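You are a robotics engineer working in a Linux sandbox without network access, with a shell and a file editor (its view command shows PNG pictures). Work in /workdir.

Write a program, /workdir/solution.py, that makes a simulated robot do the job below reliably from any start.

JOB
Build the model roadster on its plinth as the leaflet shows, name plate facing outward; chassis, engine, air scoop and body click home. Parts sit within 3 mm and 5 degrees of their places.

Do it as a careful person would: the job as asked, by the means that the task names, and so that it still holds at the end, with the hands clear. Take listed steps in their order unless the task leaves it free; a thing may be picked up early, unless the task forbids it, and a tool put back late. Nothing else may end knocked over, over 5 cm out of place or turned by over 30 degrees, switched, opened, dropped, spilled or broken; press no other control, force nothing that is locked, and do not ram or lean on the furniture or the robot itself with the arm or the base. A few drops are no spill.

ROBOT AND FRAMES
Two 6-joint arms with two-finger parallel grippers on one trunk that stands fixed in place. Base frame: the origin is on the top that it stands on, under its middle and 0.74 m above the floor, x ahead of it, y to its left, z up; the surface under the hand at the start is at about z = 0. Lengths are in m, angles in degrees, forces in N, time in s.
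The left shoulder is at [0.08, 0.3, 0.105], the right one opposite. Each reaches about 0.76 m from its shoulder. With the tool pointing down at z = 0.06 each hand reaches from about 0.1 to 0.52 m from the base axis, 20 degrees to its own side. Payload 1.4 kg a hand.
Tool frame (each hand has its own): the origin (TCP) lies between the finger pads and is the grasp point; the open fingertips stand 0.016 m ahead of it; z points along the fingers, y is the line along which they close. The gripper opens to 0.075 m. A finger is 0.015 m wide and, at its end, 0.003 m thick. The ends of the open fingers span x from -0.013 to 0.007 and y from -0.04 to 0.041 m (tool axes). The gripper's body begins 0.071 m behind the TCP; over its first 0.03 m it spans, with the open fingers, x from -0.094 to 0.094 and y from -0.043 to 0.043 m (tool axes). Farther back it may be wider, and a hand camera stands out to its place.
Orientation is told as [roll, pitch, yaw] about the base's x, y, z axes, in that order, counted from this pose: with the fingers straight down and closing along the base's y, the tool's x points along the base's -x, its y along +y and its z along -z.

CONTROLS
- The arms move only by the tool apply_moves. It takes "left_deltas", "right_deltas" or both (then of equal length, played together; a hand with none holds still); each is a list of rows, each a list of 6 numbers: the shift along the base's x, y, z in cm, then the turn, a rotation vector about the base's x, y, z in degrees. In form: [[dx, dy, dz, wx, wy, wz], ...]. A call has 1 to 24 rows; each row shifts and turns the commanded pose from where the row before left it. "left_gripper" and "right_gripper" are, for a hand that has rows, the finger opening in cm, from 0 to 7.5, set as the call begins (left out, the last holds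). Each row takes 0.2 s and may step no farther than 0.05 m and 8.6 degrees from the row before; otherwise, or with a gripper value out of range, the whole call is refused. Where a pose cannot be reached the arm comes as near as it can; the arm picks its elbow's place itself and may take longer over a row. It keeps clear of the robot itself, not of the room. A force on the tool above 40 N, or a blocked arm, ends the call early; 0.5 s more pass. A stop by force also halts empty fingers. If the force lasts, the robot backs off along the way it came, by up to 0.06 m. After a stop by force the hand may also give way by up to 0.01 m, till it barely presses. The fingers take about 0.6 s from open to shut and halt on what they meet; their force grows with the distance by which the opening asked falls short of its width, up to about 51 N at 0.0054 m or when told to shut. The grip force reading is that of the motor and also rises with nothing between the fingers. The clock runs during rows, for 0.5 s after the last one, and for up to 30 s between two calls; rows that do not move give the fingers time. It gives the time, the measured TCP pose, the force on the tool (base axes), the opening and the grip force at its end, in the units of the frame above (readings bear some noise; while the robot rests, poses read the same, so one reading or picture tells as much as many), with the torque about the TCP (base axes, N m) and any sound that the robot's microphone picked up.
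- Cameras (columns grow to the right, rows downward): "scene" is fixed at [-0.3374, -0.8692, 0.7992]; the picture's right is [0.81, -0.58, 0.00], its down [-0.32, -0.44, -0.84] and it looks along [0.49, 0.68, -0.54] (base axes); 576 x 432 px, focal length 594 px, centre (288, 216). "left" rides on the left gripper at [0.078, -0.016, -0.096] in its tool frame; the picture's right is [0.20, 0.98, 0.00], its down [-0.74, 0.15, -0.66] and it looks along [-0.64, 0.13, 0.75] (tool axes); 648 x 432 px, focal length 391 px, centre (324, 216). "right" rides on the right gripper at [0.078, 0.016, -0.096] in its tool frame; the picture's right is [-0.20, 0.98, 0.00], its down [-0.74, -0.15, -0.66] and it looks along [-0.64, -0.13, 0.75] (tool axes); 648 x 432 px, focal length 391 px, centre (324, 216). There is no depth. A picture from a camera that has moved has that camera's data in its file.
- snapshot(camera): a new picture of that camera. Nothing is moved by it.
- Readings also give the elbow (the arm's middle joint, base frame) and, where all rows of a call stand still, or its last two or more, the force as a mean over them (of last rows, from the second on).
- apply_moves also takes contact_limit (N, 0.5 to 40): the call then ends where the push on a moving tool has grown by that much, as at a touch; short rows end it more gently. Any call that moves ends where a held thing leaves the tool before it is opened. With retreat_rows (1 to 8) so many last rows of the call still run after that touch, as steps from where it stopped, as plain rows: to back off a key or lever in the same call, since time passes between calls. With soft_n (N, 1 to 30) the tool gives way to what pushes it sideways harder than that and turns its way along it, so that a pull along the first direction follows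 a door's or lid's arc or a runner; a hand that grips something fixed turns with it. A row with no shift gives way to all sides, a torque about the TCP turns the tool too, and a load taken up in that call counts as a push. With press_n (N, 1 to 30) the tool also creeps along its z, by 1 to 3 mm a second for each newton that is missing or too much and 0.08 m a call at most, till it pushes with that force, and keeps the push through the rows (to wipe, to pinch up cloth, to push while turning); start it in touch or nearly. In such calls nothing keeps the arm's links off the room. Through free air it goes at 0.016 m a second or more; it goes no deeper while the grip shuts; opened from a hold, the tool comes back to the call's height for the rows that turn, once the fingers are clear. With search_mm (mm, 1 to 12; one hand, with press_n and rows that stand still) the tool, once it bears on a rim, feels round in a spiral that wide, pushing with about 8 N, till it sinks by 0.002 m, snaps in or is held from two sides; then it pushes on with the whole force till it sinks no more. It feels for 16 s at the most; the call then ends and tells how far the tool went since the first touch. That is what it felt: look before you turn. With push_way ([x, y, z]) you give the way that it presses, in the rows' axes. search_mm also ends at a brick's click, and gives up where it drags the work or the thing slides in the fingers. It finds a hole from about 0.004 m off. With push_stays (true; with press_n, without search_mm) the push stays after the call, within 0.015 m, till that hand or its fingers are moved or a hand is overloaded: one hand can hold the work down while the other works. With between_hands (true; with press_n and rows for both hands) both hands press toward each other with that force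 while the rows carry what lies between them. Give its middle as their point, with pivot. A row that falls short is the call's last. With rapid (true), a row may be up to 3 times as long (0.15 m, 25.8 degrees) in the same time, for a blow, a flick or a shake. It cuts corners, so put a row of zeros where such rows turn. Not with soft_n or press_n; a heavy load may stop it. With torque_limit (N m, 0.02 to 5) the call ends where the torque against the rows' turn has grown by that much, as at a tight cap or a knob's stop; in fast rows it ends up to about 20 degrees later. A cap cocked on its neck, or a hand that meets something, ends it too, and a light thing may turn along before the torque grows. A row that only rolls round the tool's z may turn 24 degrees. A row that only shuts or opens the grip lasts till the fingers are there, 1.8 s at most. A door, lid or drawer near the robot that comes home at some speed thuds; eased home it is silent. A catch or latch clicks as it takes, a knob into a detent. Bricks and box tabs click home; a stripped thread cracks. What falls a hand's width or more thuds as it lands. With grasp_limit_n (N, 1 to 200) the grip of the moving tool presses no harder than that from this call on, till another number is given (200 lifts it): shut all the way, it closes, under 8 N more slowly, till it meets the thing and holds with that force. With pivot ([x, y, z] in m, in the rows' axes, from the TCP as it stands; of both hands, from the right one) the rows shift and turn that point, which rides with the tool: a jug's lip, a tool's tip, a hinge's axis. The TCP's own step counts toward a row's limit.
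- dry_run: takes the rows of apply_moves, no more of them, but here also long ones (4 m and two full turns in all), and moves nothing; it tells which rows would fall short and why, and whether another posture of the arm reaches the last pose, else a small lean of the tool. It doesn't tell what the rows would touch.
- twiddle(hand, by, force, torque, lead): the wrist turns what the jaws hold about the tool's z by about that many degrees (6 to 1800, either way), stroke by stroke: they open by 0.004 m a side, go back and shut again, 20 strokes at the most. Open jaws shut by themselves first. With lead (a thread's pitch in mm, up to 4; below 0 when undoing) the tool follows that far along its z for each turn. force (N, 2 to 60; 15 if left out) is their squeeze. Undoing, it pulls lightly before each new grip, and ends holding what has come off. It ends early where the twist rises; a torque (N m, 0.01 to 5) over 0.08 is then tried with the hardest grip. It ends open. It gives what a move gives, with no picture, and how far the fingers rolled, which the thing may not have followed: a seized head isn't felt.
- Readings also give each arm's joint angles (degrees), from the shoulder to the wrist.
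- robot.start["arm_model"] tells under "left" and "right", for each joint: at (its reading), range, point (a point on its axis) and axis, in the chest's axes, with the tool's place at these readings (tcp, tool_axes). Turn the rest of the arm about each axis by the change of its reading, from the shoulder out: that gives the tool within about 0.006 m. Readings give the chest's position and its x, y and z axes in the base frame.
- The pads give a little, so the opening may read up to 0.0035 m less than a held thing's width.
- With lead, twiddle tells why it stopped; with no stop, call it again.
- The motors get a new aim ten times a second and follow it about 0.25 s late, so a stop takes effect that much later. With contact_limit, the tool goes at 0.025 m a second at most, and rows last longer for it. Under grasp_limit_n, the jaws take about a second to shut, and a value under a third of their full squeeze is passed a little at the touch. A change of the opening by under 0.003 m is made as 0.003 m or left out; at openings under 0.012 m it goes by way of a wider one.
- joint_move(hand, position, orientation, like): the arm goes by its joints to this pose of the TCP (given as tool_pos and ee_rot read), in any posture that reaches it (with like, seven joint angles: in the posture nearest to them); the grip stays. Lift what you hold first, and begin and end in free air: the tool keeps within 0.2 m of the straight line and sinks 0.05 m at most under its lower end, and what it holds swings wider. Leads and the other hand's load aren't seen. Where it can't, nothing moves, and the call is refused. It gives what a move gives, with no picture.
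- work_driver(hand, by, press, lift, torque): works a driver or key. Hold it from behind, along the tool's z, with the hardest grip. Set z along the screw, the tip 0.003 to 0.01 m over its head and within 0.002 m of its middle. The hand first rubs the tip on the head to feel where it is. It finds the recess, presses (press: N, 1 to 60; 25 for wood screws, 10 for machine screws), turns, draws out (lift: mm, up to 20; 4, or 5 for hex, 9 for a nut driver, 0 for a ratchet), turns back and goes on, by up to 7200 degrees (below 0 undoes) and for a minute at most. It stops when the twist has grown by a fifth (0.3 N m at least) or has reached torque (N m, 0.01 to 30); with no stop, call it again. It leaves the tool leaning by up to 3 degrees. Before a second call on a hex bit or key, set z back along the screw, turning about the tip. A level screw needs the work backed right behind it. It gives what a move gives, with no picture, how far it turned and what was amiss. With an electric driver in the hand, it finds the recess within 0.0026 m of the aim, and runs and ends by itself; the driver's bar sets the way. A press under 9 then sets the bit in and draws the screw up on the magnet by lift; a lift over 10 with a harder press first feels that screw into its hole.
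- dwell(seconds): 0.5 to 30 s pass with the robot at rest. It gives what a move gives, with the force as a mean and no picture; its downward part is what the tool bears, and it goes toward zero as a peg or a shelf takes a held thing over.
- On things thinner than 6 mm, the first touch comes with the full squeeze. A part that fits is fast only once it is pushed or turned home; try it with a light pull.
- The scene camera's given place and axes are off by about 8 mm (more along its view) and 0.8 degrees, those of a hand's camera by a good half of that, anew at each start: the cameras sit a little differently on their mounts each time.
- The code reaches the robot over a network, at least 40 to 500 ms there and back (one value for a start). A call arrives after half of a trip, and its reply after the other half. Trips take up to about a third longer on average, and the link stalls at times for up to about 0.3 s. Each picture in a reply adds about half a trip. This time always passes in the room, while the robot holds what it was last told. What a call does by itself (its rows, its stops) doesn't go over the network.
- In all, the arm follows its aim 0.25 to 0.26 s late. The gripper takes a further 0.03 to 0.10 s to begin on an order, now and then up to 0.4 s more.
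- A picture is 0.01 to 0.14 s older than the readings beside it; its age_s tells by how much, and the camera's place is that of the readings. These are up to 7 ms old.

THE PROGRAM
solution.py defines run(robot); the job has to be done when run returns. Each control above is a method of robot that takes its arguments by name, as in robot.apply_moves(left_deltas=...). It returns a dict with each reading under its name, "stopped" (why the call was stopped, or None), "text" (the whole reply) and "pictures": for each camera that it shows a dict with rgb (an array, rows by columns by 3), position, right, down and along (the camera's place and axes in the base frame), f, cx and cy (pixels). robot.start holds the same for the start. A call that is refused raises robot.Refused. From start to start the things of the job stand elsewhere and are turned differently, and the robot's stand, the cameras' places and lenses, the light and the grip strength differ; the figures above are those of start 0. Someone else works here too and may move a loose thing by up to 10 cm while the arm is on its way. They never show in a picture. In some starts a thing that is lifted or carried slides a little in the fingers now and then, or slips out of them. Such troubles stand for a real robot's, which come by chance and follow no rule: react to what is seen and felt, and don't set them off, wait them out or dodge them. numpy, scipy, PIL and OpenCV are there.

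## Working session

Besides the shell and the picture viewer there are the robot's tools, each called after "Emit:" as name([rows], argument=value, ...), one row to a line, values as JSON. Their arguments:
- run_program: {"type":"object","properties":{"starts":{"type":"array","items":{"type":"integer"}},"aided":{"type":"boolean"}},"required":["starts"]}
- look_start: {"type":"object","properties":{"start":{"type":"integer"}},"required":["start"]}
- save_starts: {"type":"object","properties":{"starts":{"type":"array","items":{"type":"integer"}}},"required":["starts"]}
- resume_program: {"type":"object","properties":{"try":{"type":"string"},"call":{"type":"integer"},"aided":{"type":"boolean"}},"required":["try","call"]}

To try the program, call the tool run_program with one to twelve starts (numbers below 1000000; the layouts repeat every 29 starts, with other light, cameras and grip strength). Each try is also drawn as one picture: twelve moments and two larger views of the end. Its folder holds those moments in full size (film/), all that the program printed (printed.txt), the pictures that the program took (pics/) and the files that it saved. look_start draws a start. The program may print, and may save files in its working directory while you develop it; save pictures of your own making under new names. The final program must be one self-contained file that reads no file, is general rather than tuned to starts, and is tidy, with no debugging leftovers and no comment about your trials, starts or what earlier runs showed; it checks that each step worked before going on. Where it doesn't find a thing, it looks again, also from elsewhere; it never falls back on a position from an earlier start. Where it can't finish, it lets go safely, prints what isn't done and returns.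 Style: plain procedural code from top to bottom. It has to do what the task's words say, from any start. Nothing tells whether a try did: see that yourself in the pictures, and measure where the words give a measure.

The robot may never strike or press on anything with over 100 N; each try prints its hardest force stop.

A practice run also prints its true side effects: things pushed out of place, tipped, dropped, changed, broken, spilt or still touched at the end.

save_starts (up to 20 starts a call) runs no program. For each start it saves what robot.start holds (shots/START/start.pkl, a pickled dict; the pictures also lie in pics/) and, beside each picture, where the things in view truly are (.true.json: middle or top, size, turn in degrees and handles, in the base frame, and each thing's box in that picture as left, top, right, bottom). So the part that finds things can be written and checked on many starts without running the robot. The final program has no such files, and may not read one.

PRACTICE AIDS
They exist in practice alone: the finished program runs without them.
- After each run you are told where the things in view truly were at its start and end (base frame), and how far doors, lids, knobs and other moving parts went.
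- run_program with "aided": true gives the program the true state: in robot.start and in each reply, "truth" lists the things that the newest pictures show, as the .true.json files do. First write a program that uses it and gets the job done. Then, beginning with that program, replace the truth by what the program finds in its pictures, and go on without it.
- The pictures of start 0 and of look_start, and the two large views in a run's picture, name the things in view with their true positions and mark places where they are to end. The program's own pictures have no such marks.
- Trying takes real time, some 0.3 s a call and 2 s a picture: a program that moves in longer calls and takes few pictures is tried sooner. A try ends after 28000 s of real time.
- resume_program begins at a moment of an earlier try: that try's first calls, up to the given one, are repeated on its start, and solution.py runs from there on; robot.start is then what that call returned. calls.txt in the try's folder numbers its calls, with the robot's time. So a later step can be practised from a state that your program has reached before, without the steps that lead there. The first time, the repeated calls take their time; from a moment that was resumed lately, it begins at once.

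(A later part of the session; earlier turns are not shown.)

```bash
cd /workdir; cat runs/015_start0/log.txt | cut -c1-220
```

```text
[36 22s] survey [('chass', 343, 288), ('coach', 318, -259), ('plint', 251, 17), ('leafl', 574, -24), ('chass', 239, 348), ('body', 234, -240), ('rear ', 270, 205), ('front', 403, 370), ('engin', 434, 231), ('radia', 415,
[46 24s] inspect rear axle #1 [270. 204.  26.] yaw -101 up [0.15, 0.0, 0.99] [(1.4, 0), (0.73, 5), (0.6, 6), (-0.11, 65)] 2.8
[46 24s] PLAN rear axle left final width 6 tilt 6 0 cost 0.2
[48 25s]   refit rear axle #2 0.79 [ 0.6  0.9 -0.2  0.   0.  -0.2]
[55 25s]   gripped 4.8 of 6.0 [ 0.1 -0.8  0.3 -0.1 -0.1 -0.1]
[58 25s]   load #3 0.79 [-0.4  0.1 -0.  -0.   0.  -0.3]
[62 25s]   load #4 0.73 [-0.1 -0.  -0.1 -0.  -0.2 -0. ]
[62 25s]   refit plinth #5 0.73 [-0.1 -0.1  0.4 -0.   0.3  0.1]
[62 25s]   hover [ 0.3  0.4 22.5 -0.2 -0.4 -0. ]
[66 25s]   load #6 0.74 [ 0.1 -0.  -0.1 -0.   0.   0. ]
[66 25s]   refit plinth #7 0.74 [ 0.4  0.2 -0.2  0.  -0.   0. ]
[66 25s]   hover [ 0.1 -1.7  7.9 -0.1 -0.1 -0.1]
[69 25s]   hover [-0.  -0.2  4.8 -0.  -0.1  0. ]
[70 25s]   down [-0.7  0.6 -0.   0.1  0.1  0. ] [-2.2  1.3 -1. ] 4.8
[71 25s]   down 3 [-0.1  0.2 -0.2 -0.  -0.1  0. ] [ 0.6 -0.2  3.5] 4.8
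[72 25s]   down 6 [-0.2  0.1 -0.5 -0.1 -0.1 -0.1] [-0.4  0.6  5.6] 4.8
[73 25s]   down 1 [-0.2  0.8 -0.1  0.   0.   0. ] [-1.5  2.9  0.2] 4.8
[78 25s]   refit plinth #8 0.67 [-1.   0.5  0.5 -0.4  0.2  0.1]
[78 25s]   refit rear axle #9 0.81 [ 0.1  0.1 -0.3  1.8 -1.2 -0. ]
[84 27s] inspect front axle #10 [404. 368.  23.] yaw 114 up [-0.13, -0.0, 0.99] [(1.4, 0), (1.33, 0), (0.27, 11), (0.2, 14)] 2.5
[84 27s] PLAN front axle left final width 6 tilt 7 15 cost 0.5
[87 28s]   refit front axle #11 0.81 [ 0.7  0.   0.3  0.1 -0.3 -0.1]
[97 28s]   gripped 4.8 of 6.0 [ 1.4 -0.8 -1.1  0.1  0.2  0.1]
[100 28s]   load #12 0.79 [ 0.4  0.   0.3  0.   0.4 -0.1]
[105 28s]   load #13 0.73 [-0.  -0.   0.1  0.   0.1  0. ]
[105 28s]   refit plinth #14 0.76 [ 0.4 -0.6 -0.9  0.2  0.1 -0.2]
[105 28s]   hover [ 0.  -0.3 22.2 -0.  -0.1 -0. ]
[107 29s]   load #15 0.71 [-0.1 -0.  -0.   0.  -0.1  0. ]
[107 29s]   refit plinth #16 0.76 [ 0.2 -0.3 -0.2  0.1 -0.   0. ]
[107 29s]   hover [-0.4  0.4  7.8 -0.1 -0.1 -0. ]
[112 29s]   hover [-0.9 -0.6  4.6 -0.  -0.  -0.1]
[113 29s]   down [ 0.1  0.2  0.8 -0.1 -0.1  0.1] [-0.1  0.4 -0.2] 4.8
[114 29s]   down 3 [ 0.8  0.7 -0.4 -0.1 -0.1  0.1] [ 0.6 -1.2  2.6] 4.8
[115 29s]   down 6 [ 0.9  1.1 -1.3 -0.1 -0.2 -0.1] [-3.6  3.8  4.2] 4.8
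[116 29s]   down 1 [-0.   0.3 -0.3 -0.1 -0.1 -0.2] [-1.3  0.4  0.3] 4.8
[121 29s]   refit plinth #17 0.72 [ 0.5  0.1  0.4  0.  -0.1  0.2]
[121 29s]   refit front axle #18 0.77 [-0.  -0.2 -0.1 -1.8  0.5 -0.1]
[131 31s] inspect chassis #19 [238. 348.  21.] yaw 58 up [0.01, 0.01, 1.0] [(2.03, 0), (2.01, 0), (1.07, 179), (0.95, 179), (0.75, 179), (0.73, 178)] 3.0
[131 32s] PLAN chassis left final width 50 tilt 0 0 cost 0.2
[133 32s]   refit chassis #20 0.75 [ 0.6 -0.3 -0.4 -0.4 -0.2  0.2]
[139 32s]   gripped 49.6 of 49.8 [ 1.1 -0.1  0.4 -0.1  0.3  0. ]
[142 32s]   load #21 0.74 [-1.1 -0.1  0.5  0.3 -0.5 -0.1]
[148 33s]   load #22 0.78 [-0.  -0.  -0.   0.1 -0.   0. ]
[148 33s]   refit plinth #23 0.77 [-0.1  0.2 -0.1 -0.  -0.7  0.1]
[148 33s]   hover [ 0.   0.5 28.4  0.3  0.9  0. ]
[151 33s]   load #24 0.77 [ 0.  0. -0.  0.  0. -0.]
[151 33s]   refit plinth #25 0.78 [ 0.3 -0.1 -0.1  0.1 -0.1 -0.1]
[151 33s]   hover [-0.1  0.2 14.3 -0.1  0.3  0.1]
[156 33s]   hover [-0.3  1.4  9.9  0.3  0.1 -0.2]
[157 33s]   down [-1.1 -0.1  1.5  0.1  0.2 -0.1] [ 0.3 -0.8  2.9] 49.6
[158 33s]   down 3 [-2.2 -0.1  1.3  0.   0.3 -0.3] [ 1.1 -0.6  3.8] 49.6
[159 33s]   down 6 [-2.8 -0.6  0.6 -0.2  0.4 -0.4] [0.6 3.  5.4] 49.6
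[160 33s]   down 10 [-3.1 -0.8  0.4 -0.2  0.3 -0.4] [ 2.9 -1.1 11.5] 49.6
[161 33s]   down 15 [-3.5 -0.9 -0.1 -0.2  0.4 -0.3] [ 2.1 -0.4 15.2] 49.6
[162 33s]    !! ['heard: snap'] None
[162 33s]   down 20 [-3.8 -1.1 -1.7 -0.1  0.5 -0.3] [ 2.9 -1.8 21.6] 49.6
[163 33s]   down 25 [-4.4 -0.2 -2.4  0.1  0.6 -0.4] [ 2.8  1.8 24.6] 49.6
[164 33s]   down 30 [-4.9  1.5 -5.3  0.5  0.9 -0.3] [ 3.5 -2.7 31.5] 49.6
[165 33s]   down 1 [-2.2 -0.2 -0.  -0.2  0.2 -0.3] [ 0.6 -0.5  2.4] 49.6
[170 33s]   refit plinth #26 0.74 [-1.2 -0.3 -0.1 -0.1  0.9 -0.3]
[170 33s]   refit chassis #27 0.76 [ 0.2  0.2  0.4  0.2 -0.2 -0.1]
[178 36s] inspect engine #28 [434. 232.  18.] yaw 174 up [-0.0, 0.0, 1.0] [(1.74, 0), (1.71, 179), (1.06, 165), (0.67, 87), (0.66, 88), (0.65, 176), (0.65, 177), (0.61, 178), (0.56, 178), (0.42, 179)] 2.6
[184 39s] inspect engine #29 [434. 232.  18.] yaw 174 up [-0.01, 0.01, 1.0] [(1.73, 0), (1.68, 179), (1.58, 179), (0.87, 175), (0.83, 153), (0.76, 158), (0.72, 88), (0.69, 179), (0.67, 90), (0.43, 178), (0.42, 179)] 4.3
[184 40s] PLAN engine left final width 35 tilt 8 7 cost 1.0
[187 40s]   refit engine #30 0.68 [-0.1 -1.2 -0.4  0.7  0.  -0.3]
[191 40s]   gripped 34.0 of 35.0 [-0.2  0.2  0.6  0.2 -0.  -0.2]
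[194 40s]   load #31 0.71 [-1.7 -0.1 -0.3 -0.  -1.1  0.1]
[196 40s]   load #32 0.67 [-0.1 -0.   0.4 -0.  -0.4 -0. ]
[196 41s]   refit plinth #33 0.73 [-0.3 -0.2  0.2  0.2 -0.2  0.1]
[196 41s]   hover [-0.1  0.2 26.5 -0.4  0.2 -0.5]
[200 41s]   load #34 0.68 [ 0.1 -0.  -0.   0.   0.2 -0. ]
[200 41s]   refit plinth #35 0.72 [0.4 0.7 0.1 0.  0.1 0.2]
[200 41s]   hover [ 0.2 -1.2 10.5  0.  -0.   0.2]
[205 41s]   hover [-1.1 -0.7  8.6 -0.2  0.1 -0.1]
[206 41s]   down [ 0.5 -0.6  5.1 -0.2 -0.1 -0.1] [ 1.9 -2.4  5.1] 34.0
[207 41s]   down 3 [-0.3 -1.1  5.5 -0.2 -0.1 -0.2] [-0.6 -1.5  3.3] 34.0
[208 41s]   down 6 [-0.4 -1.1  5.1 -0.1 -0.2 -0.2] [ 1.2 -0.1  6.5] 34.0
[209 41s]    !! ['heard: snap'] None
[209 41s]   down 10 [ 0.3 -0.4 -1.6  0.5 -0.2 -0.1] [-0.2 -0.6  6.2] 34.0
[210 41s]   down 15 [ 1.  -0.1 -2.   0.3 -0.4  0. ] [ 1.1 -2.9 15.5] 34.0
[211 41s]   down 20 [ 0.9  0.2 -2.4  0.3 -0.5 -0.1] [ 0.2 -0.7 20.8] 34.0
[212 41s]   down 25 [-0.9  1.  -4.4  0.6 -0.4 -0.4] [-0.4 -0.8 25.6] 34.0
[213 41s]   down 30 [-0.   2.4 -7.1  0.7 -0.4 -0.1] [ 1.5 -3.5 30.6] 34.0
[214 41s]   down 1 [-0.5 -0.8 -0.8 -0.3 -0.6 -0.4] [ 0.8 -0.8  4.5] 34.0
[219 41s]   refit plinth #36 0.72 [-0.7 -0.9  0.3 -0.2 -0.  -0.2]
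[219 41s]   refit engine #37 0.76 [ 0.2 -0.1  0.3 -0.7 -1.1 -1.1]
[227 44s] inspect radiator #38 [414. 143.  15.] yaw -93 up [0.01, -0.0, 1.0] [(1.0, 0), (0.86, 179), (0.68, 179), (0.59, 179), (0.59, 179), (0.5, 161)] 3.0
[227 45s] PLAN radiator right final width 30 tilt 36 37 cost 5.9
[229 45s]   refit radiator #39 0.79 [ 0.5  0.7  0.7  0.1 -0.2 -0.6]
[236 45s]   gripped 29.0 of 30.0 [ 0.3  2.2  1.2 -0.4 -0.1 -0.3]
[239 45s]   load #40 0.6 [ 2.2 -0.  -0.   0.  -1.5 -0.5]
[242 46s]   load #41 0.7 [ 1.7 -0.3 -2.3 -0.   3.1 -0.3]
[242 46s]   refit plinth #42 0.73 [-0.4  1.6  0.1  0.1 -0.4  0.1]
[242 46s]   hover [-0.8 -5.6 28.6 -2.9  1.6  0.1]
[246 46s]   load #43 0.73 [ 0.7  0.2 -1.1 -0.  -0.3 -0.2]
[246 46s]   refit plinth #44 0.73 [ 1.2 -0.5  0.1  0.1  0.1 -0.2]
[246 46s]   hover [-1.3 -1.1 12.3  0.  -0.1  0.3]
[251 46s]   hover [ 0.6 -0.3  9.6 -0.1 -0.   0.1]
[252 46s]   down [ 0.9  1.6  0.7  0.2 -0.3  0.2] [-0.1 -1.   0.8] 29.0
[253 46s]   down 3 [ 0.4  1.1 -1.9 -0.3  0.  -0. ] [-1.  -1.2 -0.9] 29.0
[254 46s]   down 6 [ 1.5  0.3 -2.4 -0.4 -0.1 -0.1] [1.8 0.9 6. ] 29.0
[255 46s]   down 1 [ 1.1  1.4 -1.5 -0.1  0.  -0. ] [1.9 1.7 2.3] 29.0
[260 47s]   refit plinth #45 0.75 [ 0.2  0.1 -0.1  0.1 -0.   0.1]
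[260 47s]   refit radiator #46 0.78 [ 0.6  0.7 -0.6 -0.3 -0.2  0. ]
[268 49s] inspect air scoop #47 [395. 287.  13.] yaw -123 up [0.01, -0.0, 1.0] [(0.33, 0), (0.28, 178), (0.27, 174), (0.25, 176), (0.23, 179), (0.23, 90), (0.23, 174), (0.21, 88), (0.13, 167), (0.09, 132), (0.03, 26)] 3.
[272 51s] inspect air scoop #48 [394. 287.  14.] yaw -132 up [-0.0, -0.04, 1.0] [(0.6, 0), (0.41, 87), (0.4, 179), (0.37, 179), (0.36, 92), (0.36, 179), (0.35, 178), (0.3, 171), (0.21, 28), (0.2, 153)] 5.0
[272 51s] PLAN air scoop left final width 22 tilt 5 7 cost 1.1
[274 52s]   refit air scoop #49 0.75 [ 0.5  0.1 -0.1 -0.1 -0.1 -0. ]
[281 52s]   gripped 21.4 of 22.2 [-0.2  0.  -0.8 -0.1 -0.2 -0.1]
[284 52s]   load #50 0.6 [-1.5  0.  -0.   0.1 -0.4 -0.1]
[287 52s]   load #51 0.72 [-0.2 -0.   0.1  0.  -0.2  0. ]
[287 52s]   refit plinth #52 0.71 [-0.6 -0.9 -0.4 -0.4  0.1  0.1]
[287 52s]   hover [ 1.   0.2 25.3  0.2 -0.1  0. ]
[291 53s]   load #53 0.77 [-0.1  0.   0.2  0.1 -0.3 -0.1]
[291 53s]   refit plinth #54 0.7 [0.7 0.4 0.  0.  0.1 0.1]
[291 53s]   hover [-1.8  0.6  6.8 -0.2 -0.2  0.1]
[296 53s]   hover [-0.9  0.7  6.2  0.2  0.  -0.2]
[297 53s]   down [ 0.6 -0.3  2.8 -0.2 -0.1  0.2] [ 0.7 -1.1  3.9] 21.2
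[298 53s]   down 3 [ 0.5 -0.3 -0.1  0.2 -0.   0.1] [-0.5 -0.1  5.4] 21.2
[299 53s]   down 6 [ 0.6 -0.3 -0.5  0.1 -0.1  0. ] [ 0.7 -0.4  8.5] 21.2
[300 53s]   down 10 [ 1.3 -0.1 -0.8  0.1 -0.1  0.1] [-0.8 -1.  11.9] 21.2
[301 53s]    !! ['heard: snap'] None
[301 53s]   down 15 [ 0.6 -0.1 -2.2  0.3 -0.1  0.1] [-0.4  2.8 12.9] 21.2
[302 53s]   down 20 [ 0.5 -0.1 -2.5  0.2 -0.2  0.1] [-0.1 -0.4 19.1] 21.2
[303 53s]   down 25 [-0.3  0.  -3.3  0.2  0.1  0.2] [-0.1  0.8 23.1] 21.2
[304 53s]   down 30 [-1.2  1.6 -8.4  1.   0.4  0.2] [ 0.6  1.8 26.2] 21.2
[305 53s]   down 1 [-0.4 -1.  -1.3 -0.4  0.4  0.6] [ 2.  -1.9  5.1] 21.2
[310 53s]   refit plinth #55 0.72 [-1.2 -0.7  0.1 -0.1  0.1 -0.1]
[310 53s]   refit air scoop #56 0.78 [-0.6  0.2  0.9  0.3  0.3  1.7]
[318 55s] inspect seat #57 [ 363. -252.   23.] yaw 95 up [0.01, -0.0, 1.0] [(1.29, 0), (1.28, 0), (0.89, 174), (0.58, 175), (0.55, 179), (0.34, 179)] 2.6
[318 56s] PLAN seat right final width 20 tilt 14 14 cost 2.0
[321 57s]   refit seat #58 0.82 [ 0.4  0.1 -0.  -0.2  0.1  1.2]
[327 57s]   gripped 19.0 of 19.6 [-0.4 -1.3  1.   0.   0.   0. ]
[330 57s]   load #59 0.81 [ 0.6 -0.1 -0.1 -0.  -0.7 -0.2]
[336 57s]   load #60 0.75 [ 0.2  0.1 -0.3 -0.  -0.1 -0.1]
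[336 57s]   refit plinth #61 0.65 [ 0.4  1.6  0.8  0.4 -0.3 -0. ]
[336 57s]   hover [-0.6 -0.7 25.4 -0.1  0.3  0.3]
[340 58s]   load #62 0.78 [ 0.2  0.  -0.3 -0.1 -0.4 -0.1]
[340 58s]   refit plinth #63 0.66 [ 0.4  0.4 -0.3  0.1 -0.1  0.2]
[340 58s]   hover [ 0.4 -0.3 11.1  0.2 -0.2  0. ]
[344 58s]   hover [ 0.  -0.2  8.2 -0.1  0.4 -0.1]
[345 58s]   down [-0.9  0.6  5.8  0.4 -0.3  0.3] [3.3 4.4 4.3] 19.0
[346 58s]   down 3 [-0.2 -0.4  5.3  0.2 -0.1  0.1] [-0.4  0.   2.3] 19.0
[347 58s]   down 6 [-0.3 -0.6  4.6 -0.   0.   0.2] [1.1 0.5 4.6] 19.0
[348 58s]   down 1 [-0.1 -0.7  4.9  0.  -0.1  0.2] [ 0.3 -2.6  1.2] 19.0
[353 58s]   refit plinth #64 0.65 [ 0.7 -1.4  0.7 -0.   0.3 -0.4]
[353 58s]   refit seat #65 0.71 [-0.2 -0.1  0.4  0.3 -0.2 -1.8]
[362 61s] inspect seat #66 [439.  43.  17.] yaw -166 up [-0.01, -0.03, 1.0] [(-1.12, 0), (-1.12, 179), (-1.13, 176), (-1.14, 78), (-1.14, 179), (-1.17, 175), (-1.17, 92)] 2.4
[364 61s] END
```

```bash
cd /workdir; ps aux | grep python | head; cat /tmp/plans.txt | tail -40; wc -l src/*.py; cat mk.sh; cat dev/tail.py
```

```text
agent     3292  0.0  0.0   4320  2648 ?        S    21:51   0:00 grep python
3 60s  rear:L0/14 fron:L0/30 chas:L22/22 engi:L29/29(6) radi:L7/7(7)R7/7 air :L0/0(6)R7/7 seat:R0/0(6)R14/14 seat:R22/22 body:R7/7 spar:R15/15 wind:R14/14 name:R0/0
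4 89s  rear:L0/14 fron:L0/0 chas:L0/0 engi:L0/0 radi*:L9/9(27)L35/52(16)L7/7 air :L7/7 seat:R0/0(6)L14/14 seat*:R0/0(13)L37/52(8) body:R14/14 spar:R22/22 wind:R14/14 name:R14/14
5 6s  rear:L0/0 fron:L0/0 chas:L0/0 engi:L0/0 radi:L7/7 air :L7/7 seat:L14/14 seat:R22/22 body:L7/7 ? wind:R14/14 name:R0/0
6 39s  rear:L0/0 fron:L0/14 chas:L0/0 engi:L7/7 radi:L15/15 air :L14/14 seat:R15/15 seat:R22/22 body:L29/29 spar:R14/14 wind:R22/22 name:R7/7
7 30s  rear:L0/0 fron:L0/0 chas:L0/0 engi:L0/0 radi:L0/0 air :L0/0 seat:R14/14 ? body:R7/7 spar:R14/14 wind:R14/14 name:R0/0(9)R14/14
8 236s  rear:L0/14 fron:L0/0 chas:L0/0(7)L0/0 engi:L7/7 radi:L0/0 air :L7/7 seat:R0/0(7)L14/14 seat:R0/0(8)L22/22 body:R0/0(6)L7/7 spar:R29/29(7) wind:R30/30 name:R37/37(9)
9 39s  rear:L0/14 fron:L0/0 chas:L7/7 engi:L7/7 radi:L7/7 air :L7/7 seat:R14/14 seat:R14/14 body:R14/14 spar:R15/15 wind:R14/14 name:R7/7
10 70s  rear:L0/0 fron:L0/0 chas:L0/0(7)L0/0 engi:L0/0 radi:L15/15 air :L7/7 seat*:R0/0(12)R37/52(7) seat:R14/14 body:R15/15 spar:R7/7 wind:R14/14 name:R0/0
11 47s  rear:L0/0 fron:L0/0 chas:L0/0 engi:L0/0 radi:L7/7 air :L0/0 seat:R0/0(6)L7/7 seat:R0/0(7)R22/22 body:L14/14 spar:R22/22 wind:R14/14 name:R22/22
  229 src/10_geom.py
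  174 src/20_parts.py
  139 src/30_fit.py
  133 src/40_arm.py
   99 src/45_move.py
   98 src/50_see.py
  104 src/55_colour.py
  249 src/60_find.py
  240 src/70_plan.py
  110 src/80_look.py
  156 src/90_work.py
 1731 total
#!/bin/bash
cd /workdir; cat src/*.py dev/tail.py "$@" > solution.py; python -m py_compile solution.py && rm -rf __pycache__


# ======== dev
import pickle,time,os
np.set_printoptions(precision=1,suppress=True,linewidth=200)
SC=np.r_[[MM]*3,[DEG]*3]
_L=open('log.txt','w');_n=[0];_W={}
def log(*a):
    r=_W.get('robot');print(f"[{_W.get('calls',0)} {time.process_time():.0f}s]",*a,file=_L,flush=True)
def draw(pic,things,others=(),size=420,pad=25):
    im=(255*(pic['rgb'][:,:,::-1]/255.)**.7).astype(np.uint8)
    P=[project(pic,carry(T,m['edge'][outline(pic,m,T,list(things)+list(others),1200)]))[0] for m,T in things]
    A=np.vstack([project(pic,carry(T,m['corners']))[0] for m,T in things]).clip(0,(647,431))
    x0,y0=np.maximum(A.min(0)-pad,0).astype(int);x1,y1=(A.max(0)+pad).astype(int);im=im[y0:y1,x0:x1]
    sc=size/max(im.shape[:2]);im=cv2.resize(im,None,fx=sc,fy=sc,interpolation=cv2.INTER_CUBIC)
    for k,p in enumerate(P):
        for u,v in ((p-[x0,y0]+.5)*sc-.5): cv2.circle(im,(int(u*16),int(v*16)),6,[(0,255,0),(255,0,255),(0,255,255),(255,255,0)][k%4],-1,cv2.LINE_8,4)
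    return cv2.rotate(im,cv2.ROTATE_180)
def save(tag,im):
    _n[0]+=1;os.makedirs('o',exist_ok=True);cv2.putText(im,f'{_n[0]} {tag}',(3,14),0,.45,(0,0,0),3);cv2.putText(im,f'{_n[0]} {tag}',(3,14),0,.45,(0,255,255));cv2.imwrite(f'o/{_n[0]:03d}.jpg',im,[1,92]);return f'#{_n[0]}'
def slim(p): return dict({k:p[k] for k in('pose','f','centre','opening','angles')},rgb=cv2.imencode('.png',p['rgb'])[1],hand=p['arm']['hand'],grey=p['arm']['grey'],mount=p['arm']['mount'])
def dump(**k):
    k['things']=[{a:b for a,b in t.items() if a!='model'} for t in _W['world']['things']];pickle.dump(k,open(f'o/{_n[0]:03d}.pkl','wb'))
def odd(text): return [l for l in text.split('\n') if l and not l.startswith(('left_','right_','clock','chest')) and 'allow a turn' not in l]
def where(m,T): return (carry(T,m['middle'])/MM).round(),'yaw',round(heading(T)/DEG),'up',T[2,:3].round(2).tolist()
def note(tag,*a):
    if tag=='inspect':
        th,views,found=a;T=found[0][2];ims=[draw(v,[(th['model'],T)],size=260,pad=12) for v in views]
        s=save(th['kind'],np.hstack([np.pad(i,((0,262-i.shape[0]),(0,2),(0,0))) for i in ims]));dump(tag=tag,kind=th['kind'],pics=[slim(v) for v in views],T=T,T0=th['pose'])
        log('inspect',th['kind'],s,*where(th['model'],T),[(round(float(w),2),int(gap_between(th['model'],B,T)[1]/DEG)) for w,_,B in found],round(found[0][1],1))
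    elif tag=='refit':
        things,pic,T,found,others=a;D=T@inv(things[0]['pose']);s=save('refit '+things[0]['kind'],draw(pic,[(t['model'],D@t['pose']) for t in things],others,600 if things[0]['kind']=='plinth' else 420));dump(tag=tag,pics=[slim(pic)],T=T,kinds=[t['kind'] for t in things])
        log('  refit',things[0]['kind'],s,round(found,2),between(things[0]['pose'],T)/SC)
    elif tag=='load':
        th,pic,T,found,d=a;s=save('load',draw(pic,[(th['model'],T)],pad=45));dump(tag=tag,pics=[slim(pic)],T=T,kind=th['kind']);log('  load',s,round(found,2),d/SC)
    elif tag=='gripped': log('  gripped',round(a[0]['opening']/MM,1),'of',round(a[1]['width']/MM,1),between(np.eye(4),a[2])/SC)
    elif tag=='hover': log('  hover',a[0]/SC)
    elif tag=='down': log('  down',*a[2:],a[1]/SC,a[0]['force'],round(a[0]['opening']/MM,1))
    elif tag=='plan':
        th,leg=a;tl=lambda T:int(np.arccos(np.clip(-(T@leg['grasp'])[2,2],-1,1))/DEG)
        log('PLAN',th['kind'],*(['none'] if leg is None else [leg['arm']['hand'],'final' if leg['final'] else ('lay-by',where(th['model'],leg['target'])),'width',round(leg['width']/MM),'tilt',tl(th['pose']),tl(leg['target']),'cost',round(float(leg['cost']),1)]))
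    elif tag=='check':
        world,th,arm=a;pic=snap(arm);refit(world,car_of(world),pic,belief((3,3,1),(.5,.5,1.5)));T0=th['pose'];refit(world,[th],pic,belief(2,4));th['pose']=T0
    else: log(tag,*a)
class Proxy:
    def __init__(s,r): s.r=r;s.start=r.start;s.Refused=r.Refused
    def __getattr__(s,n):
        def f(*a,**k):
            r=getattr(s.r,n)(*a,**k);_W['calls']=_W.get('calls',0)+1
            if n!='snapshot' and (odd(r['text']) or r['stopped']): log('   !!',odd(r['text']),r['stopped'])
            if r.get('truth'): _W['truth']=r['truth']
            return r
        return f
_run,_fs=run,first_survey
def first_survey(robot):
    w=_W['world']=_fs(robot);log('survey',[(t['kind'][:5],*(middle_of(t)[:2]/MM).round().astype(int).tolist()) for t in w['things']]);return w
def run(robot):
    try: _run(Proxy(robot))
    except Exception:
        import traceback;log(traceback.format_exc());raise
    log('END')
```

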